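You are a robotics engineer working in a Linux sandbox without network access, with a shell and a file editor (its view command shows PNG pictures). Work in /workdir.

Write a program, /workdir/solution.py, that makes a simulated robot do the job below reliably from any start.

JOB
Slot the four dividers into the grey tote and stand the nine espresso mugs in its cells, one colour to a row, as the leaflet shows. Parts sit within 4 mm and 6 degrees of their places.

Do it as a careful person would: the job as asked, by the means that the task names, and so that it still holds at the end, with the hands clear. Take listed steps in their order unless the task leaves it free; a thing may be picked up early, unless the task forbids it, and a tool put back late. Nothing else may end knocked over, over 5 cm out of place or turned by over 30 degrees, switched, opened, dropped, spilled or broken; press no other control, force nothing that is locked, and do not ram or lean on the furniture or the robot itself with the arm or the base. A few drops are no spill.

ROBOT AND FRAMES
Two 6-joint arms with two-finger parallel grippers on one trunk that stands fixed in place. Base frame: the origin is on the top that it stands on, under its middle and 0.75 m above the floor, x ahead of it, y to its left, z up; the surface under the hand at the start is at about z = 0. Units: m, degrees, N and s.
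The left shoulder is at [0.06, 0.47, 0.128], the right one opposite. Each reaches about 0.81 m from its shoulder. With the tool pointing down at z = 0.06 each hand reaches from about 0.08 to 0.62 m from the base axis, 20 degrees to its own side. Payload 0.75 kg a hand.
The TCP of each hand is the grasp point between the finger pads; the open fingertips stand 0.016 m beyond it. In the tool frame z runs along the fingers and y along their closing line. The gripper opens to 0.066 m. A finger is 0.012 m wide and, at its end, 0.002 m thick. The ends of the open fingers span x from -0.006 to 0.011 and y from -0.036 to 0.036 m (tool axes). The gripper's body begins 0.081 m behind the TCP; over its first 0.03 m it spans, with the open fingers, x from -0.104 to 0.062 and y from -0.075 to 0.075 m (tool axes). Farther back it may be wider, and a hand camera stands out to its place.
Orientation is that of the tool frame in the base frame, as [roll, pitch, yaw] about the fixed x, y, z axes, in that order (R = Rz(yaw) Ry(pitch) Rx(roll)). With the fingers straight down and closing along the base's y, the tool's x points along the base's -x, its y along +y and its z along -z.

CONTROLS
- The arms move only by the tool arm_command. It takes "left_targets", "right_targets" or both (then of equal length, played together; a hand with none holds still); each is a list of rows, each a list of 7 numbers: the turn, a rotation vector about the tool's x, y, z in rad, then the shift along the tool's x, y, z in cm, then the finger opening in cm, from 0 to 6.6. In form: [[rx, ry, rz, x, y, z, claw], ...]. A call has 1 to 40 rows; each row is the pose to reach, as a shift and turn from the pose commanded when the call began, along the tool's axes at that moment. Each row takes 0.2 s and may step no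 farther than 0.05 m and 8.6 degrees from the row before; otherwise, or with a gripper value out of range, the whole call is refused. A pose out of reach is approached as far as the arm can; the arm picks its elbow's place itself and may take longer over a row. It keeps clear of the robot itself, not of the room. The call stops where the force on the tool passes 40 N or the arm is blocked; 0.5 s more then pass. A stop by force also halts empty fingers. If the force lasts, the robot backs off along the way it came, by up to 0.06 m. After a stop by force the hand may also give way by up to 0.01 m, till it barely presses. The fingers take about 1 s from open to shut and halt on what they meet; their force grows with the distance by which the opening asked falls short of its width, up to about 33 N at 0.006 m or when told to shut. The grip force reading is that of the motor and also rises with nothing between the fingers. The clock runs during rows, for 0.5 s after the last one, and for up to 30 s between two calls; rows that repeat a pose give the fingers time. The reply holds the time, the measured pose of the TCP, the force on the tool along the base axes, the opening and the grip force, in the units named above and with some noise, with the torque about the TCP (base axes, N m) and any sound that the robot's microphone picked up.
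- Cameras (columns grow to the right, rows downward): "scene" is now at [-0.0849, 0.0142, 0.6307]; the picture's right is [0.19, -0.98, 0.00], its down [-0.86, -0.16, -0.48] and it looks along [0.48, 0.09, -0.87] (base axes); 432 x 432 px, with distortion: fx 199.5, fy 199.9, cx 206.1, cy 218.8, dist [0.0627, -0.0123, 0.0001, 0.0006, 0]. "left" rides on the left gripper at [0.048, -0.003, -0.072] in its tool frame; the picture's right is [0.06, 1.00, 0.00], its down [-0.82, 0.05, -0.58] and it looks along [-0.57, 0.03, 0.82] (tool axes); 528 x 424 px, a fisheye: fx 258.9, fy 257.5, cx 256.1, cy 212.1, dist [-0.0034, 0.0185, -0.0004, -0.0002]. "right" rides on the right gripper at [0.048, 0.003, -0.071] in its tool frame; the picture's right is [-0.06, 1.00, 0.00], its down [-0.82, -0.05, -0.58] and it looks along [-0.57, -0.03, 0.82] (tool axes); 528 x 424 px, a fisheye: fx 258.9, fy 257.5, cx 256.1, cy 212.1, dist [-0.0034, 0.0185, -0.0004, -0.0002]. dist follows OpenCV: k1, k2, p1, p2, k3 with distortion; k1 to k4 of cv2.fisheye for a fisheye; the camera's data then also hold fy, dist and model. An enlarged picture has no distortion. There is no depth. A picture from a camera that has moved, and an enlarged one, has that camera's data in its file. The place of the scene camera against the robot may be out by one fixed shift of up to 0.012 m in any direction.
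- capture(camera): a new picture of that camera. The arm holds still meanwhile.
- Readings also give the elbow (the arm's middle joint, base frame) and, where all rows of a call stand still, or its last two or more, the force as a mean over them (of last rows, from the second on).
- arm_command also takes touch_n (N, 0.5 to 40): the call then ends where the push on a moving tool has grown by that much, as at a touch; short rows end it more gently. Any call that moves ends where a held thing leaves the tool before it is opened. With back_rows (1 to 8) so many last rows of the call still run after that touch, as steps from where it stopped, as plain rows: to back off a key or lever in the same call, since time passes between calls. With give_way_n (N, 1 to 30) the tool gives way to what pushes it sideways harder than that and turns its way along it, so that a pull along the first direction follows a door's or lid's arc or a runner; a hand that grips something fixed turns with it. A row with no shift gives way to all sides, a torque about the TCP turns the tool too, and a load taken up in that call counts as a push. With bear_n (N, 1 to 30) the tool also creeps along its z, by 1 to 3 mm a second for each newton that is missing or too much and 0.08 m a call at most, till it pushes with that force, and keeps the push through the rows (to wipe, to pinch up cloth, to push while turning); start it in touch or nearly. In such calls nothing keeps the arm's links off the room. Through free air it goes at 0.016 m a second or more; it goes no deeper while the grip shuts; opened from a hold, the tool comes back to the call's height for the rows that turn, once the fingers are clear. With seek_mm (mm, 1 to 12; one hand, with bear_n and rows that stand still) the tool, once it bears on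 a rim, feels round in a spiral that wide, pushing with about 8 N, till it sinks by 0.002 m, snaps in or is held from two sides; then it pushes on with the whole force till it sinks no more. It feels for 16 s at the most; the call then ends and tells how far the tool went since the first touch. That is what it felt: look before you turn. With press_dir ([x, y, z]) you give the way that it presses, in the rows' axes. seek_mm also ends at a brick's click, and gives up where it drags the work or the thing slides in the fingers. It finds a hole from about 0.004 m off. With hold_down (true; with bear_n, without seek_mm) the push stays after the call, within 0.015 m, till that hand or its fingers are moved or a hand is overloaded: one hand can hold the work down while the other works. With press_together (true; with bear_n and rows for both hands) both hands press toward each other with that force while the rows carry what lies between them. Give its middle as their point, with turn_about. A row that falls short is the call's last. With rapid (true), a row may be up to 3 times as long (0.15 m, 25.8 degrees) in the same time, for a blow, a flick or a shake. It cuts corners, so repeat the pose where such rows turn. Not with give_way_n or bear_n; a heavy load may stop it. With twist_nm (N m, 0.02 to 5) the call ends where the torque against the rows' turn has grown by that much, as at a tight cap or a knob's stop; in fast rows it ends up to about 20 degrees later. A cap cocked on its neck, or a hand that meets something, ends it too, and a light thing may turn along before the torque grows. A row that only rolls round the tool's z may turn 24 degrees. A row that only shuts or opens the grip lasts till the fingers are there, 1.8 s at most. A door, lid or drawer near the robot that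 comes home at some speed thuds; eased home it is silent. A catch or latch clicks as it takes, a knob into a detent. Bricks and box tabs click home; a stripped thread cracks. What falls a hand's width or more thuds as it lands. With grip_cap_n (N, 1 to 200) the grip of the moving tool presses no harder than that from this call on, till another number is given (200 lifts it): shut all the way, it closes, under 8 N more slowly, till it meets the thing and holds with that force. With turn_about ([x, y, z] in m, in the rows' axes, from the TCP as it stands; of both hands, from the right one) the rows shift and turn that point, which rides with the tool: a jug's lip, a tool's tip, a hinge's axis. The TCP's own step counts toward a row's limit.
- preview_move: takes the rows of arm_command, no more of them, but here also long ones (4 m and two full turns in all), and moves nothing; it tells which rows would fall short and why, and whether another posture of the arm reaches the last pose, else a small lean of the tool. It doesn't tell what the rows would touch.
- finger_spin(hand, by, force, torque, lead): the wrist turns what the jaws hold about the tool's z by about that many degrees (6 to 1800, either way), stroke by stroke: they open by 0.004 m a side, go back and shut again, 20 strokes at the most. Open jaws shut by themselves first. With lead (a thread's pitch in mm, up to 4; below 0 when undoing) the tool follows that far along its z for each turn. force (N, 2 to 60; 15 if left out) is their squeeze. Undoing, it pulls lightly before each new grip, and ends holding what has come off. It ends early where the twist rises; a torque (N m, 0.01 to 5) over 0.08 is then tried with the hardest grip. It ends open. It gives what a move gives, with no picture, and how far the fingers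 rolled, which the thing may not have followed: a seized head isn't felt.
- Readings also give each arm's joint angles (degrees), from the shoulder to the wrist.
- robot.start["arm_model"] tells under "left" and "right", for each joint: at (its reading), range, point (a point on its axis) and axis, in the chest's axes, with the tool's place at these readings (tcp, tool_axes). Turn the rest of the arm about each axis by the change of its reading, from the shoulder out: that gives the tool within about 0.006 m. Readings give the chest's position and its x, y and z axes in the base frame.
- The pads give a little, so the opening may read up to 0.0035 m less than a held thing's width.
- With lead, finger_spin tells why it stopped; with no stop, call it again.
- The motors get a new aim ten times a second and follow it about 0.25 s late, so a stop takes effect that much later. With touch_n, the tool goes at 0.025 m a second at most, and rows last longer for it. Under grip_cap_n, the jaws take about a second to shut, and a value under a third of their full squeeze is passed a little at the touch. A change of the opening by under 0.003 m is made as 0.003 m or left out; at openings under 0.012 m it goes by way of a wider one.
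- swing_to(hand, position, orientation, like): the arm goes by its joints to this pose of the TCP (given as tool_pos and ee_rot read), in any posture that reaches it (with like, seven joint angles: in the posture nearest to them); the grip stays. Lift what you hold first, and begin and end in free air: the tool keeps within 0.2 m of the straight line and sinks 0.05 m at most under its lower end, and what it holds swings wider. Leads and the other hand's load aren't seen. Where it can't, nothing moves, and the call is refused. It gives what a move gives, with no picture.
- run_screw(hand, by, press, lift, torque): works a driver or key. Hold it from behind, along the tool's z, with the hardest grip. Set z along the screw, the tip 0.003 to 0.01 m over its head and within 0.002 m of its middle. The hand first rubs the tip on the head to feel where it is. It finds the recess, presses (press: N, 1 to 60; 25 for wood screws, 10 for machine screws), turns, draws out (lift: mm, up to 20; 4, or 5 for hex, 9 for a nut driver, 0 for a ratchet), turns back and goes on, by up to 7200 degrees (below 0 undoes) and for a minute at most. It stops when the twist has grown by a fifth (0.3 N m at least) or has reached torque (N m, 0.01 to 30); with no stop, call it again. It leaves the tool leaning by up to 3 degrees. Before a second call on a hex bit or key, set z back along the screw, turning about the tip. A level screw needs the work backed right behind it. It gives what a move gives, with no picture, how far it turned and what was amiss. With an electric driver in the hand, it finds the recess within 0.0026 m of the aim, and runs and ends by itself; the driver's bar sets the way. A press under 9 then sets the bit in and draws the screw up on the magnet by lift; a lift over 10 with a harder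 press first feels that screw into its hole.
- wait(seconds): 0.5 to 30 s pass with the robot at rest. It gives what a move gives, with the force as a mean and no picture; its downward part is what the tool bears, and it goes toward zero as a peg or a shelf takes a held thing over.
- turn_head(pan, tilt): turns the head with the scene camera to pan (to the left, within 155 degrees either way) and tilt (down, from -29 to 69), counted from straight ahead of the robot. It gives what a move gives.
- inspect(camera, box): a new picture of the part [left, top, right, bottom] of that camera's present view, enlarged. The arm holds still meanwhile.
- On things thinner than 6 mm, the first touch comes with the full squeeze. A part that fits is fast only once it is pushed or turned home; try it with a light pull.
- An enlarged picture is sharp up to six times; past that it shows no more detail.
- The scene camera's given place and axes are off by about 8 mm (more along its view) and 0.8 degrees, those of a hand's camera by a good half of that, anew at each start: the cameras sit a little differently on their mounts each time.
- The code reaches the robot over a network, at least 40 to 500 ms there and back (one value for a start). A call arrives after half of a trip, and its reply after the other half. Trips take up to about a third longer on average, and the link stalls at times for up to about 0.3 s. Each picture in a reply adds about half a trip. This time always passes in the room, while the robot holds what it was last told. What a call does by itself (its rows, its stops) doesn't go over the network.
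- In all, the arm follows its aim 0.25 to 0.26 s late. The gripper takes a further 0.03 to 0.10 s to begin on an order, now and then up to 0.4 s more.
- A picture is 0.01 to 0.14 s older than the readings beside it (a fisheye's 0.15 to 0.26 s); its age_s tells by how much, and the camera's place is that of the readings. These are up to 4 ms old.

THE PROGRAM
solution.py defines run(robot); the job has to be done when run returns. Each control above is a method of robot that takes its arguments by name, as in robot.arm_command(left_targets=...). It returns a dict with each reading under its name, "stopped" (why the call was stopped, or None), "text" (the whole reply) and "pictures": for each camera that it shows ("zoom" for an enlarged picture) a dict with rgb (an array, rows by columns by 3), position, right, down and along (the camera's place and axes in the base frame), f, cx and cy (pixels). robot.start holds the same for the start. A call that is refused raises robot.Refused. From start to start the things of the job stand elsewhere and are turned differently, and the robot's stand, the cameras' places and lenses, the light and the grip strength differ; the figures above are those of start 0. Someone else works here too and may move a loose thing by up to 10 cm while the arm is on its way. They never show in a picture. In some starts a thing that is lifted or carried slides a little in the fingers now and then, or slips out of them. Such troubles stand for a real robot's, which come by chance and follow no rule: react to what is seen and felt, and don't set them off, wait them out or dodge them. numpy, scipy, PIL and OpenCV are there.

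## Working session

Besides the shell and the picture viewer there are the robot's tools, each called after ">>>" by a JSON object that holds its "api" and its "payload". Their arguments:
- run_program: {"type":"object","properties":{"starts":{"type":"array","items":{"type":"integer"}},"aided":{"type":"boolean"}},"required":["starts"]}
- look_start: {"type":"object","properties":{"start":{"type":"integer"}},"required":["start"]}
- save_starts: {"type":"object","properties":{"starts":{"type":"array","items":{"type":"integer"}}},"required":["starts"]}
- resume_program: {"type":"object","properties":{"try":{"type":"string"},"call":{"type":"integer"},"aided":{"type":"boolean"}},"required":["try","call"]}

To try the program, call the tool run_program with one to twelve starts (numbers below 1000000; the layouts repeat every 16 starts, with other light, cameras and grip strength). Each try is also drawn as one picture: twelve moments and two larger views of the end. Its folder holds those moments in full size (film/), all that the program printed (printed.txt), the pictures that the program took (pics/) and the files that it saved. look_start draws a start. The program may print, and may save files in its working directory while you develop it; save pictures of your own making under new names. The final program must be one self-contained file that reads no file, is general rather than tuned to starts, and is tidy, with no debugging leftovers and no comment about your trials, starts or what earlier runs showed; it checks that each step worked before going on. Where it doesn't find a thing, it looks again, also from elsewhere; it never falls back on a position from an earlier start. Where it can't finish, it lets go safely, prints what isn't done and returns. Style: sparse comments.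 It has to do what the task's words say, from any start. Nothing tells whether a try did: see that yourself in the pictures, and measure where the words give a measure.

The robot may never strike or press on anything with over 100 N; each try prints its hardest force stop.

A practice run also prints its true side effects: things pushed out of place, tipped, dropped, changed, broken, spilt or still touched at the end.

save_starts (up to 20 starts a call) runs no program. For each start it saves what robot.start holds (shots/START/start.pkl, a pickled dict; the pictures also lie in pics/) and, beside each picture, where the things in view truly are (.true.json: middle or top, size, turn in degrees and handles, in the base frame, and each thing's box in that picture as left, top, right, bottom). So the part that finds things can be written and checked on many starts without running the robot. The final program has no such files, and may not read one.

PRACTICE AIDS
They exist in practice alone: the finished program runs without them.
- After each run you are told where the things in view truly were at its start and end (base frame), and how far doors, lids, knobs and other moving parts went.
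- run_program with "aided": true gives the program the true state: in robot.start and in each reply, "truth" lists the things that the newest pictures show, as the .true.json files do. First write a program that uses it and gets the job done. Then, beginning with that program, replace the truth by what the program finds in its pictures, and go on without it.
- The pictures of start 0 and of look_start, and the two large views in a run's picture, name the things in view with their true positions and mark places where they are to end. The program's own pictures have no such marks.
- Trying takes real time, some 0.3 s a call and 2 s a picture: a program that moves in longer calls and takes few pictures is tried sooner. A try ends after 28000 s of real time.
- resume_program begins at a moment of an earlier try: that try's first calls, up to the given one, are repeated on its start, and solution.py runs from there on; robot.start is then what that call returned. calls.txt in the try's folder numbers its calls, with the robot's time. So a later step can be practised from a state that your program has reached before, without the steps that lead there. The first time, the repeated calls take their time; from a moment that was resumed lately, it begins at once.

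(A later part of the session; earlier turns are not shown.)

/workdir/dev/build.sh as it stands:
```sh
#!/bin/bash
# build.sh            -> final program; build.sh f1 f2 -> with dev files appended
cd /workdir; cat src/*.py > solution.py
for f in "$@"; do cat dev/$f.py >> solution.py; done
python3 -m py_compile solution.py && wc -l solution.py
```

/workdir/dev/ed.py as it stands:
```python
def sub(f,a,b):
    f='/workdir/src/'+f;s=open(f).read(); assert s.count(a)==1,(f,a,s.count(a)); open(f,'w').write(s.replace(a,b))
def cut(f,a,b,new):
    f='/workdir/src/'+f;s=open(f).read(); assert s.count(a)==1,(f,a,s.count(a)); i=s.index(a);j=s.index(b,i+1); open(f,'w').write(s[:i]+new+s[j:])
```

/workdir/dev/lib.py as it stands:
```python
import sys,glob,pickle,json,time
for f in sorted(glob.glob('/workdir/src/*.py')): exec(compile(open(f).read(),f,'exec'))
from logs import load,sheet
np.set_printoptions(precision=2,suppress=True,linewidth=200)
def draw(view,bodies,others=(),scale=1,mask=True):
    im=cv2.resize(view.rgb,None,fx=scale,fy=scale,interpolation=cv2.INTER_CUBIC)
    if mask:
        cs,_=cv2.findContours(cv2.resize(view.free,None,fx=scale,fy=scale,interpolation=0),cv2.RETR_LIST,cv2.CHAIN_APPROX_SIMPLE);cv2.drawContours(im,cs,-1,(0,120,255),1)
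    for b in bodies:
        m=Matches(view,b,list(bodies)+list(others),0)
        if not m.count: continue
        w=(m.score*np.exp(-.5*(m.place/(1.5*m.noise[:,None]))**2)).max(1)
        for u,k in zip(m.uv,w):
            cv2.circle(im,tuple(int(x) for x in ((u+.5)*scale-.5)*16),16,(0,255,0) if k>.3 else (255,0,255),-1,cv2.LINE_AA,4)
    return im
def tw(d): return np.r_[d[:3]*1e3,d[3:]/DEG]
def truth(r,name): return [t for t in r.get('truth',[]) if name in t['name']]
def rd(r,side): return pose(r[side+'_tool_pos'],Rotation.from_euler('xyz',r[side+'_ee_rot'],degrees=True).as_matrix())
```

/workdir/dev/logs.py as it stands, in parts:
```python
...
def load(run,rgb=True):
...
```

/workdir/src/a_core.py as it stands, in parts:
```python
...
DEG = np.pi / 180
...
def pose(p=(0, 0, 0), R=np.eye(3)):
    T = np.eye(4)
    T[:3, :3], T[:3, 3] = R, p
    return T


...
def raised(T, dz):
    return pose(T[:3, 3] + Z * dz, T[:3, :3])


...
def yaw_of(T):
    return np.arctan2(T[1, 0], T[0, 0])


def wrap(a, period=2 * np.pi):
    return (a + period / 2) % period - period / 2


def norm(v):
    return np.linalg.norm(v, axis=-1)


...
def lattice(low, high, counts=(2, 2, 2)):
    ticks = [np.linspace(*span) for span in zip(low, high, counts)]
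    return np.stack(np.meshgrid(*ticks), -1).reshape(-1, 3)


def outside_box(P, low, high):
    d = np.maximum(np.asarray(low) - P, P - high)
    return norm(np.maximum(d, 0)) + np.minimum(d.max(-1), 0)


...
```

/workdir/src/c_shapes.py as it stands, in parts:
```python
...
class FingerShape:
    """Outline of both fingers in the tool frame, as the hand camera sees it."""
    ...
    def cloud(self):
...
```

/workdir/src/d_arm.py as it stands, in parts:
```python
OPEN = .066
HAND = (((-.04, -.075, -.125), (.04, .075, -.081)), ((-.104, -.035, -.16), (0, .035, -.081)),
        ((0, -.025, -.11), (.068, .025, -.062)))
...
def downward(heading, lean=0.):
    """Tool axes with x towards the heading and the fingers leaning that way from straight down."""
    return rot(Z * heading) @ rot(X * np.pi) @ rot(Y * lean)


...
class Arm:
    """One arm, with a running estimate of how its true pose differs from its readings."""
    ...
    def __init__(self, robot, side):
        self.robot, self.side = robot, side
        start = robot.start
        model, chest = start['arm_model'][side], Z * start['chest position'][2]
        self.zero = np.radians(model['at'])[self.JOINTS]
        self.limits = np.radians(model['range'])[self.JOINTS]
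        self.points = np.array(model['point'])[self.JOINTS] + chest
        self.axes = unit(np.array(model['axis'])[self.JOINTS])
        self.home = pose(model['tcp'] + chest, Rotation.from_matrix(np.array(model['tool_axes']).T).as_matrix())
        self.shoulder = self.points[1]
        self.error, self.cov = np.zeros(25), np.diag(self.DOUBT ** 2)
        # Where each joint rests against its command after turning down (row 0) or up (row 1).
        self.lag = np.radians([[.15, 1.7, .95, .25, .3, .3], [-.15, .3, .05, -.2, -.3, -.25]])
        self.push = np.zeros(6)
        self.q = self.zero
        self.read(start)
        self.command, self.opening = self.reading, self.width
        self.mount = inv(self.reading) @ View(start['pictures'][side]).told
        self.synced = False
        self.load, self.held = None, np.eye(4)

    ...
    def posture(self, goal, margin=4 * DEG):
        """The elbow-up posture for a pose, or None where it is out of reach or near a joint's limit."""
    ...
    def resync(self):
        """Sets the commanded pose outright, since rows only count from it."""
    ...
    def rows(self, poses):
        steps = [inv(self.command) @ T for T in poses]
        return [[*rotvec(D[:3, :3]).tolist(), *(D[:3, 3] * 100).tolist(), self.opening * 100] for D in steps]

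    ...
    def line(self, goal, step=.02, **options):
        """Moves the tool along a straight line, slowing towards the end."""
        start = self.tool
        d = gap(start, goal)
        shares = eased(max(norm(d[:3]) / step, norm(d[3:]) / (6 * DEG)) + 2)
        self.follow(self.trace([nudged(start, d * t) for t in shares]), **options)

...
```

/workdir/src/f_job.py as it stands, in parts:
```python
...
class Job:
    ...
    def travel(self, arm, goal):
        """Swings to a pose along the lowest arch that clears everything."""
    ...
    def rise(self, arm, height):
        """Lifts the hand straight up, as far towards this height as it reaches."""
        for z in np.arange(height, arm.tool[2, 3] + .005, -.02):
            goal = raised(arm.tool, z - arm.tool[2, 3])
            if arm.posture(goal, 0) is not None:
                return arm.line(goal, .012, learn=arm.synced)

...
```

View /workdir/runs/012_start0/film.png

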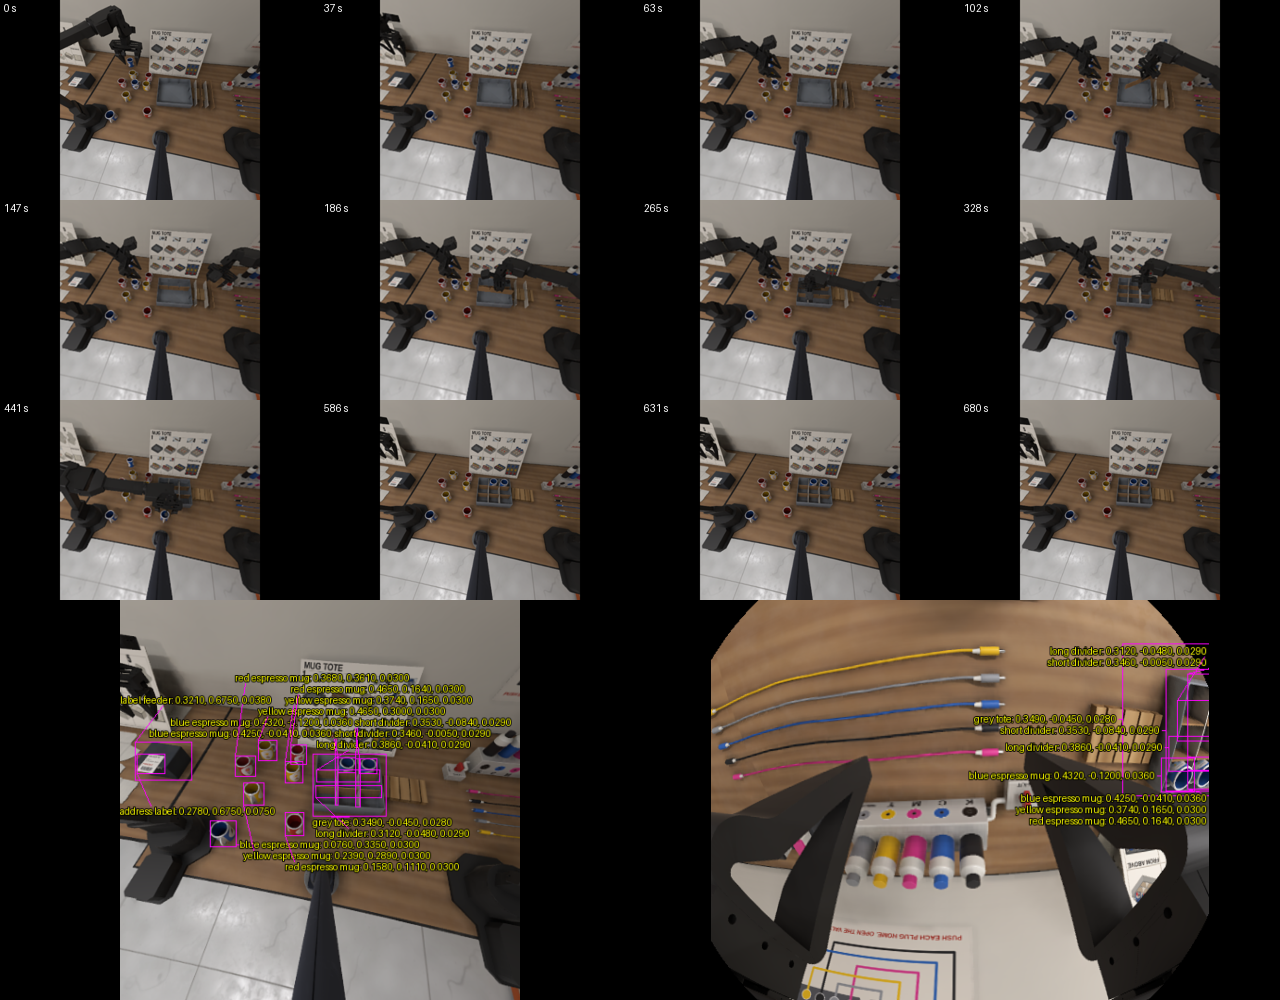

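```bash
cd /workdir/dev && cat > e2.py <<'E'
from ed import *
sub('d_arm.py',"self.command, self.opening = self.reading, self.width","self.command, self.opening = self.reading, OPEN")
E
python3 e2.py; cat > exp5.py <<'E'


def run(robot):
    import pickle
    job = Job(robot)
    arm = job.arms[0]
    job.rise(arm, .29); arm.resync()
    rng = np.random.default_rng(1)
    out = []
    for az in (-95, -60, -10):
        d = np.array([np.cos(az * DEG), np.sin(az * DEG), 0])
        for head in (-120, 0, 120):
            base = az * DEG + np.pi + head * DEG
            job.travel(arm, pose(arm.shoulder * [1, 1, 0] + d * .24 + Z * .28, downward(base)))
            for k in range(45):
                r, h, lean = rng.uniform(.09, .2), base + rng.uniform(-52, 52) * DEG, rng.choice([0, 0, 12, -12, 22, -22, 31, -31]) * DEG
                p = arm.shoulder * [1, 1, 0] + d * r
                poses = [pose(p + Z * z, downward(h, lean)) for z in np.arange(.22, .045, -.01)]
                try:
                    rep = robot.preview_move(left_targets=arm.rows(poses))
                except robot.Refused as e:
                    rep = {'text': 'REFUSED ' + str(e)}
                out.append((poses, rep['text'], arm.q.copy()))
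    pickle.dump(out, open('prev.pkl', 'wb'))
    print(out[3][1][:600])
E
./build.sh exp5; python3 - <<'E'
import json,numpy as np
d=[]
for i in range(16):
    tr=json.load(open(f'/workdir/shots/{i}/pics/000_scene.true.json'))['things']
    m=[(round(float(np.hypot(t['centre'][0]-.06,t['centre'][1]-.47)),3),t['centre'][:2],t.get('yaw')) for t in tr if 'mug' in t['name']]
    print(i,len(m),sorted(m)[0],[ (t['centre'][:2],t['yaw']) for t in tr if t['name']=='grey tote'])
E
```

```text
1542 solution.py
0 9 (0.136, [0.076, 0.335], -158.0) [([0.346, -0.048], -85.0)]
1 9 (0.191, [0.053, 0.279], 160.0) [([0.381, -0.031], -91.0)]
2 9 (0.287, [0.255, 0.26], 83.0) [([0.384, -0.084], -94.0)]
3 9 (0.239, [0.287, 0.396], 24.0) [([0.373, -0.033], -95.0)]
4 9 (0.223, [0.114, 0.254], -109.0) [([0.352, -0.074], -88.0)]
5 9 (0.194, [0.253, 0.453], 105.0) [([0.379, -0.038], 11.0)]
6 9 (0.151, [0.187, 0.388], -150.0) [([0.326, 0.028], -88.0)]
7 9 (0.179, [0.195, 0.352], 177.0) [([0.383, -0.038], -99.0)]
8 9 (0.186, [0.208, 0.357], 25.0) [([0.391, -0.041], -95.0)]
9 9 (0.159, [0.076, 0.312], -104.0) [([0.339, -0.075], -93.0)]
10 9 (0.205, [0.211, 0.332], 24.0) [([0.342, -0.096], -82.0)]
11 9 (0.16, [0.111, 0.318], -79.0) [([0.345, -0.043], -92.0)]
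12 9 (0.247, [0.28, 0.358], -7.0) [([0.359, -0.032], -10.0)]
13 9 (0.206, [0.08, 0.265], -158.0) [([0.368, -0.043], -87.0)]
14 9 (0.162, [0.109, 0.316], -52.0) [([0.382, -0.027], -92.0)]
15 9 (0.166, [0.008, 0.312], 127.0) [([0.328, -0.101], -95.0)]
```

>>> {"api": "run_program", "payload": {"starts": [0], "aided": true}}

```text
start 0: the program ran to its end; ended at 182 s after 428 calls; force stops 0; side effects: none; picture: runs/013_start0/film.png
truly, at the start (base frame, m): grey tote middle [0.346, -0.048, 0.028], turned -85.0 degrees; long divider middle [0.37, -0.241, 0.028], turned 0.0 degrees; short divider middle [0.37, -0.205, 0.028], turned 0.0 degrees; long divider middle [0.37, -0.313, 0.028], turned 0.0 degrees; short divider middle [0.37, -0.277, 0.028], turned 0.0 degrees; blue espresso mug middle [0.372, 0.253, 0.03], turned -52.0 degrees; blue espresso mug middle [0.076, 0.335, 0.03], turned -158.0 degrees; blue espresso mug middle [0.613, 0.379, 0.03], turned 33.0 degrees; yellow espresso mug middle [0.239, 0.289, 0.03], turned -169.0 degrees; yellow espresso mug middle [0.465, 0.3, 0.03], turned -53.0 degrees; yellow espresso mug middle [0.374, 0.165, 0.03], turned -37.0 degrees; red espresso mug middle [0.465, 0.164, 0.03], turned -42.0 degrees; red espresso mug middle [0.368, 0.361, 0.03], turned -33.0 degrees; red espresso mug middle [0.158, 0.111, 0.03], turned -6.0 degrees; red ink valve middle [0.477, -0.445, 0.046], turned to 0.0 degrees (shut 0.0, open 90.0); pink hose plug middle [0.406, -0.503, 0.006], turned 179.0 degrees
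truly, at the end (base frame, m): grey tote middle [0.346, -0.048, 0.028], turned -85.0 degrees; long divider middle [0.37, -0.241, 0.028], turned 0.0 degrees; short divider middle [0.37, -0.205, 0.028], turned 0.0 degrees; long divider middle [0.37, -0.313, 0.028], turned 0.0 degrees; short divider middle [0.37, -0.277, 0.028], turned 0.0 degrees; blue espresso mug middle [0.372, 0.253, 0.03], turned -52.0 degrees; blue espresso mug middle [0.076, 0.335, 0.03], turned -158.0 degrees; blue espresso mug middle [0.613, 0.379, 0.03], turned 33.0 degrees; yellow espresso mug middle [0.239, 0.289, 0.03], turned -169.0 degrees; yellow espresso mug middle [0.465, 0.3, 0.03], turned -53.0 degrees; yellow espresso mug middle [0.374, 0.165, 0.03], turned -37.0 degrees; red espresso mug middle [0.465, 0.164, 0.03], turned -42.0 degrees; red espresso mug middle [0.368, 0.361, 0.03], turned -33.0 degrees; red espresso mug middle [0.158, 0.111, 0.03], turned -6.0 degrees; red ink valve middle [0.477, -0.445, 0.046], turned to 0.0 degrees (shut 0.0, open 90.0); pink hose plug middle [0.406, -0.503, 0.006], turned 179.0 degrees
truly, parts that move: red ink valve turns from 0 (shut) to 90 (open) degrees: 0 at the start, 0 to 0 on the way, 0 at the end
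every row is in reach
```

```bash
cd /workdir/dev && cat > t10.py <<'E'
from lib import *
import re,collections
out=pickle.load(open('../runs/013_start0/prev.pkl','rb'))
print(collections.Counter(re.sub(r'[-\d.]+','#',t)[:130] for _,t,_ in out).most_common(8))
print([t for _,t,_ in out if 'body' in t][5][:700])
E
python3 t10.py
```

```text
[('every row is in reach', 155), ("left hand would fall short: row #, #, #, #, #, # (row #: the arm would meet the robot's body; short by # m and # degrees; no clear", 96), ("left hand would fall short: row #, #, #, #, # (row #: the arm would meet the robot's body; short by # m and # degrees; no clear po", 49), ("left hand would fall short: row #, #, #, # (row #: the arm would meet the robot's body; short by # m and # degrees; no clear postu", 20), ("left hand would fall short: row # (row #: the arm would meet the robot's body; short by # m and # degrees; no clear posture reache", 18), ("left hand would fall short: row #, #, #, #, #, #, # (row #: the arm would meet the robot's body; short by # m and # degrees; no cl", 15), ("left hand would fall short: row #, # (row #: the arm would meet the robot's body; short by # m and # degrees; no clear posture rea", 14), ("left hand would fall short: row #, #, # (row #: the arm would meet the robot's body; short by # m and # degrees; no clear posture ", 12)]
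left hand would fall short: row 17, 18 (row 17: the arm would meet the robot's body; short by 0.005 m and 0.0 degrees; no clear posture reaches the last pose from here; it does with the tool turned by [13.0, -5.0, 6.0] degrees about the base axes)
```

```bash
cd /workdir/dev && cat > t10.py <<'E'
from lib import *
import re,collections
from scipy.optimize import minimize
out=pickle.load(open('../runs/013_start0/prev.pkl','rb'))
class R: start=pickle.load(open('../shots/0/start.pkl','rb'))
arm=Arm(R,'left')
print(np.degrees(arm.limits).T)
rows=[]
for poses,t,q in out:
    m=re.search(r'\(row (\d+): (.*?); short by ([\d.]+) m',t)
    if m and 'body' not in m[2]: continue
    k=int(m[1])-1 if m else None
    if k==0: rows.append((poses[0],None,0));continue
    if k is None: rows.append((poses[-1],None,1));continue
    rows.append((raised(poses[k],min(.01,float(m[3]))),k,.5))
B=[]
for T,k,ok in rows:
    if ok==.5:
        q=arm.posture(T,-10*DEG);d=T[:3,3]-arm.shoulder;az=np.arctan2(d[1],d[0])
        B.append((norm(d[:2])*1e3,T[2,3]*1e3,wrap(yaw_of(T)-az-np.pi)/DEG,np.arcsin(-T[2,0])/DEG,az/DEG,*(np.degrees(q) if q is not None else [0]*6)))
B=np.array(B);print(len(B),sum(r[2]==0 for r in rows),sum(r[2]==1 for r in rows))
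np.set_printoptions(precision=0);print(B[np.argsort(B[:,2])][::3])
pickle.dump(rows,open('../tmp/self.pkl','wb'))
E
python3 t10.py
```

```text
[[-175. -104.    2. -175. -105. -175.]
 [ 175.   70.  178.  175.  126.  175.]]
248 0 155
[[ 120.  149. -171.  -31.  -95.  135.  -74.  154.  -23.   79. -131.]
 [  94.  104. -167.   -0.  -10.   10.  -52.  153.   -0.   79. -167.]
 [ 118.  124. -162.  -22.  -60.   87.  -65.  155.  -16.   75. -133.]
 [ 173.   69. -157.  -22.  -10.   26.  -43.  159.  -18.   47. -131.]
 [ 166.   67. -153.  -22.  -95.  114.  -44.  160.  -21.   49. -123.]
 [ 112.  107. -145.   12.  -95.   86.  -37.  147.    5.   81. -155.]
 [ 120.  104. -142.   12.  -60.   51.  -35.  146.    6.   80. -153.]
 [ 127.  120. -139.  -31.  -10.   64.  -55.  156.  -31.   83.  -80.]
 [ 124.  106. -136.   31.  -10.  -10.  -20.  141.   12.   88. -159.]
 [ 142.   94. -132.  -12.  -60.   75.  -44.  153.  -12.   66. -113.]
 [ 151.   75. -128.   31.  -60.   39.  -12.  141.   16.   79. -156.]
 [ 147.   94. -122.   12.  -60.   48.  -30.  145.    9.   73. -137.]
 [ 146.   94. -119.   31.  -95.   70.  -18.  141.   18.   82. -150.]
 [ 128.  106. -115.  -31.  -95.  143.  -41.  154.  -29.   81.  -59.]
 [ 150.   84. -109.   12.  -10.   -3.  -30.  147.   11.   69. -127.]
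 [ 110.  108. -107.   12.  -60.   42.  -43.  149.   10.   80. -127.]
 [ 121.  106. -104.   31.  -10.  -24.  -28.  146.   20.   86. -144.]
 [ 141.   98. -100.  -31.  -10.   50.  -31.  150.  -27.   78.  -51.]
 [ 104.  126.  -98.  -22.  -60.   98.  -45.  149.  -19.   88.  -57.]
 [ 113.  106.  -91.  -22.  -60.   94.  -40.  150.  -19.   82.  -53.]
 [ 123.  106.  -87.   12.  -60.   41.  -42.  150.   12.   77. -109.]
 [  95.  127.  -87.   -0.  -10.   10.  -53.  149.   -0.   84.  -87.]
 [ 137.  108.  -86.  -12.  -95.  112.  -38.  147.  -12.   76.  -66.]
 [ 119.  106.  -85.  -22.  -95.  126.  -37.  149.  -18.   82.  -49.]
 [ 133.  100.  -83.  -31.  -10.   45.  -27.  147.  -23.   82.  -40.]
 [ 119.  106.  -79.   22.  -10.  -25.  -41.  151.   20.   80. -119.]
 [ 126.  104.  -75.  -12.  -10.   26.  -39.  148.  -11.   77.  -56.]
 [ 108.  108.  -71.  -12.  -95.  113.  -43.  149.  -10.   81.  -51.]
 [ 113.  109.  -69.   12.  -60.   38.  -49.  152.   12.   78.  -93.]
 [ 136.  100.  -49.   -0.  -60.   60.  -40.  149.   -0.   71.  -49.]
 [ 138.  100.  -47.   -0.  -10.   10.  -40.  149.   -0.   71.  -47.]
 [  98.  116.  -45.   -0.  -60.   60.  -52.  150.   -0.   81.  -45.]
 [ 115.  106.  -42.  -22.  -60.   76.  -29.  144.   -9.   85.  -23.]
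 [ 130.  106.  -41.   -0.  -95.   95.  -42.  149.   -0.   74.  -41.]
 [ 184.   60.  -36.   31.  -10.  -21.  -35.  161.   39.   48.  -93.]
 [ 134.   98.  -30.   31.  -10.  -39.  -58.  161.   32.   73.  -88.]
 [ 124.   94.  -25.   22.  -60.   31.  -60.  160.   19.   69.  -60.]
 [  92.  107.  -22.  -12.  -60.   67.  -42.  149.   -3.   84.  -15.]
 [ 104.  109.  -18.   22.  -60.   25.  -69.  158.   18.   78.  -55.]
 [ 139.   84.  -13.   31.  -95.   64.  -66.  165.   25.   60.  -53.]
 [ 152.   60.  -12.   22.  -95.   84.  -51.  164.   11.   47.  -29.]
 [ 104.  104.   -3.  -12.  -10.   11.  -38.  148.   -0.   82.   -2.]
 [  98.  106.   -1.  -22.  -95.   96.  -30.  145.   -0.   87.   -1.]
 [  91.  106.    1.   22.  -10.   16.  -78.  160.   -3.   76.    7.]
 [ 113.  100.   10.  -31.  -10.    5.  -18.  141.    3.   89.    4.]
 [ 104.  104.   18.  -22.  -10.    2.  -29.  145.    4.   86.    9.]
 [ 114.  104.   20.  -22.  -10.    2.  -27.  143.    5.   85.   11.]
 [ 164.   56.   23.   22.  -60.   77.  -43.  162.  -20.   45.   52.]
 [ 153.   54.   30.   -0.  -60.   60.  -30.  153.    0.   57.   30.]
 [  95.  185.   34.   31.  -60.  141.  -63.  145.  -30.  109.  108.]
 [ 142.  100.   39.   -0.  -60.   60.  -39.  148.    0.   71.   39.]
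 [ 108.  105.   43.   12.  -60.   80.  -55.  154.  -11.   76.   65.]
 [ 107.  106.   47.  -31.  -95.   72.  -24.  144.   12.   89.   21.]
 [ 104.  155.   49.   31.  -10.   75.  -55.  149.  -28.   98.  113.]
 [ 132.  108.   70.  -12.  -95.   80.  -37.  146.   10.   77.   52.]
 [ 157.   80.   72.   -0.  -95.   95.  -33.  149.    0.   64.   71.]
 [  98.  125.   76.   -0.  -95.   95.  -52.  149.    0.   83.   76.]
 [ 156.   84.   78.   12.  -10.   25.  -34.  150.  -13.   65.   99.]
 [ 131.  104.   80.   22.  -60.   92.  -38.  150.  -21.   78.  118.]
 [  97.  124.   85.  -31.  -95.   51.  -37.  148.   20.   93.   38.]
 [ 168.   60.   89.  -31.  -60.   29.  -16.  148.   28.   68.   42.]
 [ 103.  115.   90.  -31.  -10.  -35.  -36.  150.   21.   90.   41.]
 [ 157.   75.   94.  -12.  -10.   -5.  -31.  150.   13.   64.   73.]
 [ 119.  109.   98.   22.  -95.  125.  -36.  148.  -17.   83.  132.]
 [ 108.  108.  104.   -0.  -60.   60.  -48.  151.    0.   78.  104.]
 [  90.  145.  106.   31.  -95.  135.  -37.  144.  -17.   99.  147.]
 [ 146.   99.  106.  -22.  -10.  -20.  -36.  150.   22.   73.   69.]
 [ 105.  109.  108.   12.  -95.  114.  -44.  150.  -10.   82.  129.]
 [ 145.  100.  112.  -22.  -95.   64.  -39.  151.   23.   73.   73.]
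 [ 104.  106.  116.   22.  -10.   36.  -35.  148.  -13.   85.  145.]
 [ 141.  100.  118.  -22.  -10.  -22.  -42.  153.   23.   72.   78.]
 [ 101.  109.  121.   12.  -60.   76.  -43.  149.   -8.   83.  139.]
 [ 104.  114.  123.  -22.  -60.   15.  -53.  154.   22.   85.   75.]
 [ 120.  109.  125.   12.  -95.  108.  -37.  147.   -8.   80.  140.]
 [ 120.  108.  128.  -12.  -95.   76.  -51.  152.   12.   75.  106.]
 [ 114.  108.  130.  -12.  -60.   40.  -53.  153.   12.   76.  108.]
 [  91.  180.  134.  -31.  -10.  -65.  -58.  145.   28.  108.   64.]
 [ 127.  120.  140.  -31.  -60.    6.  -55.  156.   31.   83.   81.]
 [ 181.   64.  146.  -31.  -95.   64.  -38.  162.   38.   49.   91.]
 [ 108.  109.  153.   31.  -60.   73.  -22.  141.   -7.   91.  168.]
 [ 141.   60.  160.   -0.  -95.   95.  -34.  154.    0.   60.  160.]
 [  99.  107.  164.   -0.  -95.   95.  -51.  152.    0.   79.  164.]
 [ 153.   65.  169.  -12.  -95.   91.  -42.  158.    4.   53.  162.]]
```

```bash
cd /workdir/dev && cat > t11.py <<'E'
from lib import *
from scipy.optimize import least_squares
rows=pickle.load(open('../tmp/self.pkl','rb'))
S=np.array([.06,.47])
Ts=np.array([r[0] for r in rows]);ok=np.array([r[2] for r in rows])
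def dist(p,Ts):
    R0,H0,rho,x0,y0,z0,R1,H1=p
    P=np.array([[x0,y0,z0],[x0,-y0,z0]])
    W=np.einsum('nij,kj->nki',Ts[:,:3,:3],P)+Ts[:,None,:3,3]
    return (outside_box(np.stack([norm(W[...,:2]-S),W[...,2]],-1),(-1,-1),(R0,H0))-rho).min(1)
def res(p):
    d=dist(p,Ts);return np.where(ok==.5,d,np.minimum(d,0))*1e3
for init in ([.1,.06,.03,0,.03,0,0,0],[.08,.03,.06,0,.03,-.02,0,0]):
    s=least_squares(res,init,loss='cauchy',f_scale=2);print(s.x*1e3,s.cost);r=res(s.x);print(np.percentile(r,[1,5,15,50,85,95,99]))
for i in np.argsort(-np.abs(r))[:40]:
    T=Ts[i];d=T[:2,3]-S;az=np.arctan2(d[1],d[0]);print('%.0f r%.0f z%.0f h%.0f l%.0f az%.0f %s'%(r[i],norm(d)*1e3,T[2,3]*1e3,wrap(yaw_of(T)-az-np.pi)/DEG,np.arcsin(-T[2,0])/DEG,az/DEG,ok[i]),end=' | ')
E
python3 t11.py
```

```text
[89.6  69.28 44.48  1.53 29.95 -6.13  0.    0.  ] 955.6632619856391
[-8.15 -5.32 -2.5   0.    6.56 26.77 49.43]
[89.6  69.28 44.48  1.53 29.95 -6.13  0.    0.  ] 955.6632621731364
[-8.15 -5.32 -2.5   0.    6.56 26.77 49.43]
78 r90 z187 h-35 l31 az-60 0.5 | 76 r95 z185 h34 l31 az-60 0.5 | 72 r91 z180 h134 l-31 az-10 0.5 | 53 r191 z85 h165 l-31 az-60 0.5 | 50 r198 z60 h-151 l-31 az-60 0.5 | 46 r104 z155 h49 l31 az-10 0.5 | 46 r120 z149 h-171 l-31 az-95 0.5 | 43 r125 z145 h170 l-31 az-10 0.5 | 36 r105 z144 h-114 l-31 az-60 0.5 | 36 r90 z145 h106 l31 az-95 0.5 | 35 r178 z66 h161 l-22 az-60 0.5 | 32 r111 z140 h-14 l31 az-10 0.5 | 30 r166 z56 h0 l31 az-95 0.5 | 30 r181 z64 h146 l-31 az-95 0.5 | 30 r184 z60 h-36 l31 az-10 0.5 | 29 r97 z137 h131 l-22 az-10 0.5 | 29 r176 z59 h-21 l31 az-95 0.5 | 29 r145 z116 h-168 l-22 az-60 0.5 | 29 r173 z69 h-157 l-22 az-10 0.5 | 28 r112 z137 h51 l31 az-95 0.5 | 27 r186 z60 h-123 l-31 az-95 0.5 | 26 r93 z134 h-102 l12 az-95 0.5 | 25 r141 z116 h-166 l-22 az-95 0.5 | 24 r175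 z56 h30 l31 az-95 0.5 | 23 r178 z55 h40 l22 az-60 0.5 | 22 r94 z130 h-162 l-22 az-60 0.5 | 22 r97 z130 h78 l-22 az-95 0.5 | 22 r97 z130 h73 l-22 az-95 0.5 | 22 r106 z130 h-87 l-31 az-95 0.5 | 22 r97 z130 h-86 l12 az-95 0.5 | 21 r95 z129 h86 l-0 az-95 0.5 | 20 r166 z67 h-153 l-22 az-95 0.5 | 20 r118 z124 h-162 l-22 az-60 0.5 | 19 r95 z127 h-87 l-0 az-10 0.5 | 19 r152 z94 h162 l-22 az-60 0.5 | 19 r171 z69 h-32 l31 az-95 0.5 | 18 r104 z126 h-98 l-22 az-60 0.5 | 17 r164 z56 h23 l22 az-60 0.5 | 17 r98 z125 h76 l-0 az-95 0.5 | 17 r99 z126 h-83 l22 az-95 0.5 | 
```

```bash
cd /workdir/dev && cat > t11.py <<'E'
from lib import *
from scipy.optimize import least_squares
rows=pickle.load(open('../tmp/self.pkl','rb'))
S=np.array([.06,.47])
Ts=np.array([r[0] for r in rows]);ok=np.array([r[2] for r in rows])
P=np.vstack([FingerShape(.066).cloud()]+[lattice(*b,(5,5,3)) for b in HAND]+[[[0,0,-.15],[0,0,-.2]]])
W=np.einsum('nij,kj->nki',Ts[:,:3,:3],P)+Ts[:,None,:3,3]
RZ=np.stack([norm(W[...,:2]-S),W[...,2]],-1)
nf=len(FingerShape(.066).cloud())
def dist(p):
    R0,H0,rho,R1,H1,rho1=p
    return np.minimum((outside_box(RZ[:,:nf],(-1,-1),(R0,H0))-rho).min(1),(outside_box(RZ[:,nf:],(-1,-1),(R1,H1))-rho1).min(1))
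def res(p):
    d=dist(p);return np.where(ok==.5,d,np.minimum(d,0))*1e3
for init in ([.1,.06,.03,.05,.15,.02],[.12,.08,.01,.08,.1,.02]):
    s=least_squares(res,init,loss='cauchy',f_scale=2);print(s.x*1e3,s.cost);r=res(s.x);print(np.percentile(r,[1,5,15,50,85,95,99]))
for i in np.argsort(-np.abs(r))[:30]:
    T=Ts[i];d=T[:2,3]-S;az=np.arctan2(d[1],d[0]);print('%.0f r%.0f z%.0f h%.0f l%.0f az%.0f %s'%(r[i],norm(d)*1e3,T[2,3]*1e3,wrap(yaw_of(T)-az-np.pi)/DEG,np.arcsin(-T[2,0])/DEG,az/DEG,ok[i]),end=' | ')
print()
im=np.full((600,900,3),255,np.uint8)
for T,o,rz in zip(Ts,ok,RZ):
    for a in rz[:nf]: cv2.circle(im,(int(a[0]*3500),int(590-a[1]*3000)),1,(0,0,0),-1)
for k in range(0,26,1): cv2.line(im,(k*35,590),(k*35,580 if k%5 else 560),(0,0,255));cv2.line(im,(0,590-k*30),(10 if k%5 else 30,590-k*30),(0,0,255))
cv2.imwrite('../tmp/a.png',im)
E
python3 t11.py
```

```text
[  127.18    98.94   -12.42  1066.45  1297.43 -1032.13] 338.8360540150843
[-6.86 -2.53 -1.02  0.    1.5   4.2   7.44]
[ 104.69   79.71   10.3   151.78  237.86 -106.97] 803.1173650531971
[-8.28 -5.95 -2.4   0.    3.18 20.9  38.69]
74 r90 z187 h-35 l31 az-60 0.5 | 72 r95 z185 h34 l31 az-60 0.5 | 65 r91 z180 h134 l-31 az-10 0.5 | 42 r104 z155 h49 l31 az-10 0.5 | 39 r105 z144 h-114 l-31 az-60 0.5 | 36 r90 z145 h106 l31 az-95 0.5 | 34 r120 z149 h-171 l-31 az-95 0.5 | 31 r97 z137 h131 l-22 az-10 0.5 | 30 r125 z145 h170 l-31 az-10 0.5 | 27 r111 z140 h-14 l31 az-10 0.5 | 26 r93 z134 h-102 l12 az-95 0.5 | 25 r106 z130 h-87 l-31 az-95 0.5 | 24 r112 z137 h51 l31 az-95 0.5 | 24 r97 z130 h73 l-22 az-95 0.5 | 24 r97 z130 h78 l-22 az-95 0.5 | 24 r94 z130 h-162 l-22 az-60 0.5 | 23 r95 z129 h86 l-0 az-95 0.5 | 22 r97 z130 h-86 l12 az-95 0.5 | 21 r145 z116 h-168 l-22 az-60 0.5 | 21 r141 z116 h-166 l-22 az-95 0.5 | 21 r95 z127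 h-87 l-0 az-10 0.5 | 20 r104 z126 h-98 l-22 az-60 0.5 | 20 r118 z124 h-162 l-22 az-60 0.5 | 19 r98 z125 h76 l-0 az-95 0.5 | 19 r97 z124 h85 l-31 az-95 0.5 | 18 r99 z126 h-83 l22 az-95 0.5 | 15 r127 z120 h-137 l-31 az-10 0.5 | 15 r127 z120 h-139 l-31 az-10 0.5 | 15 r198 z60 h-151 l-31 az-60 0.5 | 14 r97 z120 h107 l-22 az-10 0.5 | 
```

View /workdir/tmp/a.png

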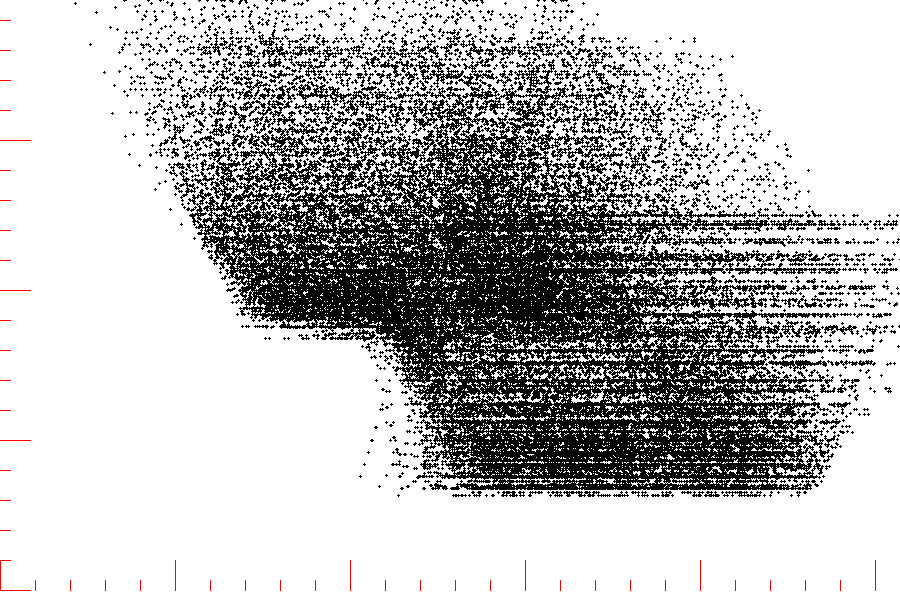

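```bash
cd /workdir/dev && cat > t12.py <<'E'
from lib import *
rows=pickle.load(open('../tmp/self.pkl','rb'))
S=np.array([.06,.47])
Ts=np.array([r[0] for r in rows]);ok=np.array([r[2] for r in rows])
F=FingerShape(.066).cloud()
def rz(P):
    W=np.einsum('nij,kj->nki',Ts[:,:3,:3],P)+Ts[:,None,:3,3]
    return np.stack([norm(W[...,:2]-S),W[...,2]],-1)
d0=outside_box(rz(F),(-1,-1),(.115,.087)).min(1)
Hp=np.vstack([lattice(*b,(3,3,2)) for b in HAND])
for R1,H1 in ((.065,.17),(.05,.22),(.06,.2),(.06,.22),(.075,.2),(.07,.25),(.08,.17),(.05,.3)):
    d=np.minimum(d0,np.minimum(outside_box(rz(F),(-1,-1),(R1,H1)).min(1),outside_box(rz(Hp),(-1,-1),(R1,H1)).min(1)-.008))
    print(R1,H1,'boundary poses deemed free by >3mm,>8mm:',(d[ok==.5]>.003).sum(),(d[ok==.5]>.008).sum(),'free poses deemed blocked:',(d[ok==1]<0).sum(), 'max',d[ok==.5].max()*1e3)
R1,H1=.06,.2
d=np.minimum(d0,np.minimum(outside_box(rz(F),(-1,-1),(R1,H1)).min(1),outside_box(rz(Hp),(-1,-1),(R1,H1)).min(1)-.008))
for i in np.argsort(-d*(ok==.5))[:14]:
    T=Ts[i];e=T[:2,3]-S;az=np.arctan2(e[1],e[0]);print('%.0f r%.0f z%.0f h%.0f l%.0f az%.0f %s'%(d[i]*1e3,norm(e)*1e3,T[2,3]*1e3,wrap(yaw_of(T)-az-np.pi)/DEG,np.arcsin(-T[2,0])/DEG,az/DEG,ok[i]),end=' | ')
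E
python3 t12.py
```

```text
0.065 0.17 boundary poses deemed free by >3mm,>8mm: 19 1 free poses deemed blocked: 30 max 8.569064683848456
0.05 0.22 boundary poses deemed free by >3mm,>8mm: 12 0 free poses deemed blocked: 17 max 7.733924818206707
0.06 0.2 boundary poses deemed free by >3mm,>8mm: 7 0 free poses deemed blocked: 22 max 4.392461477120579
0.06 0.22 boundary poses deemed free by >3mm,>8mm: 7 0 free poses deemed blocked: 22 max 4.392461477120579
0.075 0.2 boundary poses deemed free by >3mm,>8mm: 4 0 free poses deemed blocked: 42 max 4.392461477120579
0.07 0.25 boundary poses deemed free by >3mm,>8mm: 2 0 free poses deemed blocked: 37 max 3.242382129347257
0.08 0.17 boundary poses deemed free by >3mm,>8mm: 5 0 free poses deemed blocked: 51 max 4.392461477120579
0.05 0.3 boundary poses deemed free by >3mm,>8mm: 10 0 free poses deemed blocked: 17 max 7.733924818206707
4 r93 z110 h-171 l31 az-10 0.5 | 4 r136 z110 h-111 l31 az-95 0.5 | 4 r173 z75 h-116 l-31 az-95 0.5 | 3 r108 z109 h153 l31 az-60 0.5 | 3 r160 z58 h123 l22 az-10 0.5 | 3 r107 z106 h47 l-31 az-95 0.5 | 3 r165 z74 h-90 l-31 az-95 0.5 | 2 r175 z65 h-108 l-22 az-95 0.5 | 2 r166 z74 h-85 l31 az-60 0.5 | 2 r186 z60 h-123 l-31 az-95 0.5 | 2 r168 z60 h89 l-31 az-60 0.5 | 1 r153 z54 h30 l-0 az-60 0.5 | 1 r115 z106 h-42 l-22 az-60 0.5 | 1 r152 z56 h29 l-0 az-60 0.5 | 
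```

```bash
cd /workdir && ls runs/012_start0 runs/012_start0/film; ls runs/012_start0/pics | head -8; du -sh runs; df -h . | tail -1; tail -3 runs/012_start0/printed.txt | cut -c1-200; grep -E "^    #|approach" runs/012_start0/out.txt | sed -n '62,100p' | cut -c1-190
```

```text
runs/012_start0:
calls.txt
film
film.png
log.pkl
out.txt
pics
printed.txt
solution.py

runs/012_start0/film:
00_0s.png
01_37s.png
02_63s.png
03_102s.png
04_147s.png
05_186s.png
06_265s.png
07_328s.png
08_441s.png
09_586s.png
10_631s.png
11_680s.png
000_left.json
000_left.png
000_right.json
000_right.png
000_scene.json
000_scene.png
009_zoom.json
009_zoom.png
230M	runs
/dev/vda        252G  1.7G   80G   2% /
[404] fetch: left arm: fell short
[421] fetch: left arm: fell short
not done: blue, yellow, yellow, yellow, red, red, red | calls 432 pics 178 t 676 real 487
    #95 tote_at_rest v92:T91/103 | Tote(1.3 0.2)
    #98 verify v94:T88/49,s80/88,l64/72,l80/86,s89/66 v95:T70/136,s55/165,l81/61,l56/98,s65/147 v96:T91/103,s91/58 | v94(0.1 0.1) v95(0.7 0.1) v96(0.1 0.0) short(1.8 0.4)
    #99 examine v97:b95/86 | blue(1.6 0.0)
    #100 examine v97:b87/104 | v97(0.2 0.3) blue(0.6 0.1)
  approach [ 0.7  0.7  0.   0.  -0.   0.1]
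    #101 examine v98:b84/103 | v98(0.2 0.2) blue(0.3 0.3)
    #125 examine v107:b96/86 | blue(0.5 0.0)
    #126 examine v107:b89/104 | v107(0.5 0.2) blue(0.3 0.6)
  approach [ 0.2 -0.2  0.1  0.  -0.2  0. ]
    #127 examine v108:b84/103 | v108(0.1 0.1) blue(0.4 0.1)
    #128 see_held_mug v109:b80/85 | blue(0.7 0.9)
    #129 examine v110:b94/84 | blue(2.8 0.0)
    #130 examine v110:b92/103 | v110(2.5 0.2) blue(0.4 1.4)
  approach [ 1.2  0.9  0.9  0.  -0.1 -0.1]
    #131 examine v111:b86/102 | v111(0.6 0.1) blue(0.6 0.2)
  approach [ 0.4 -0.1  5.4  0.5 -0.4 -0.3]
    #133 see_held_mug v112:b81/83 | blue(0.6 0.8)
    #134 measure_load v112:T80/82,s72/42,s74/95,l44/98,l56/35 | v112(1.9 0.4)
    #136 see_held_mug v114:b81/83 | blue(0.2 0.4)
    #137 measure_load v114:T75/72,s70/65,s75/103,l45/103,l54/64 | v114(0.7 0.1)
    #139 verify v116:T72/81,s78/126,s72/114,l45/116,l56/116,b79/103 v117:T91/135,b80/67 | v116(1.0 0.1) v117(0.2 0.0) blue(1.1 1.5)
    #140 examine v118:b92/86 | blue(0.8 0.0)
    #141 examine v118:b91/92 | v118(0.8 0.2) blue(0.4 0.0)
    #142 examine v119:b95/80 | blue(2.1 0.0)
    #143 examine v119:b88/98 | v119(0.2 0.1) blue(0.1 1.3)
  approach [ 0.9  1.2  0.1  0.1 -0.2  0.5]
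    #144 examine v120:b81/98 | v120(0.1 0.0) blue(0.2 0.2)
  approach [ 0.6 -1.3  7.6 -1.  -0.4  0.1]
    #146 see_held_mug v121:b72/82 | blue(0.4 1.9)
    #147 measure_load v121:T87/98,s64/37,s76/79,l53/115,l65/82 | v121(2.2 0.5)
    #149 see_held_mug v123:b77/83 | blue(0.3 0.6)
    #150 measure_load v123:T85/75,s68/63,s71/89,l59/109,l72/76 | v123(0.9 0.2)
    #152 verify v125:T87/99,s70/51,s73/141,l58/115,l67/130,b69/98 v126:T88/114,b77/40 | v125(0.9 0.1) v126(0.2 0.0) blue(1.6 2.4)
    #153 examine v127:b94/84 | blue(2.2 0.0)
    #154 examine v127:b88/103 | v127(1.4 0.0) blue(0.3 1.8)
  approach [-1.   0.9 -1.6  0.5  0.3  0.1]
    #155 examine v128:b84/100 | v128(0.7 0.0) blue(0.7 0.3)
  approach [-0.3  0.1 -0.6  0.3  0.3  0.1]
    #156 examine v129:b83/104 | v129(0.2 0.1) blue(0.4 0.1)
```

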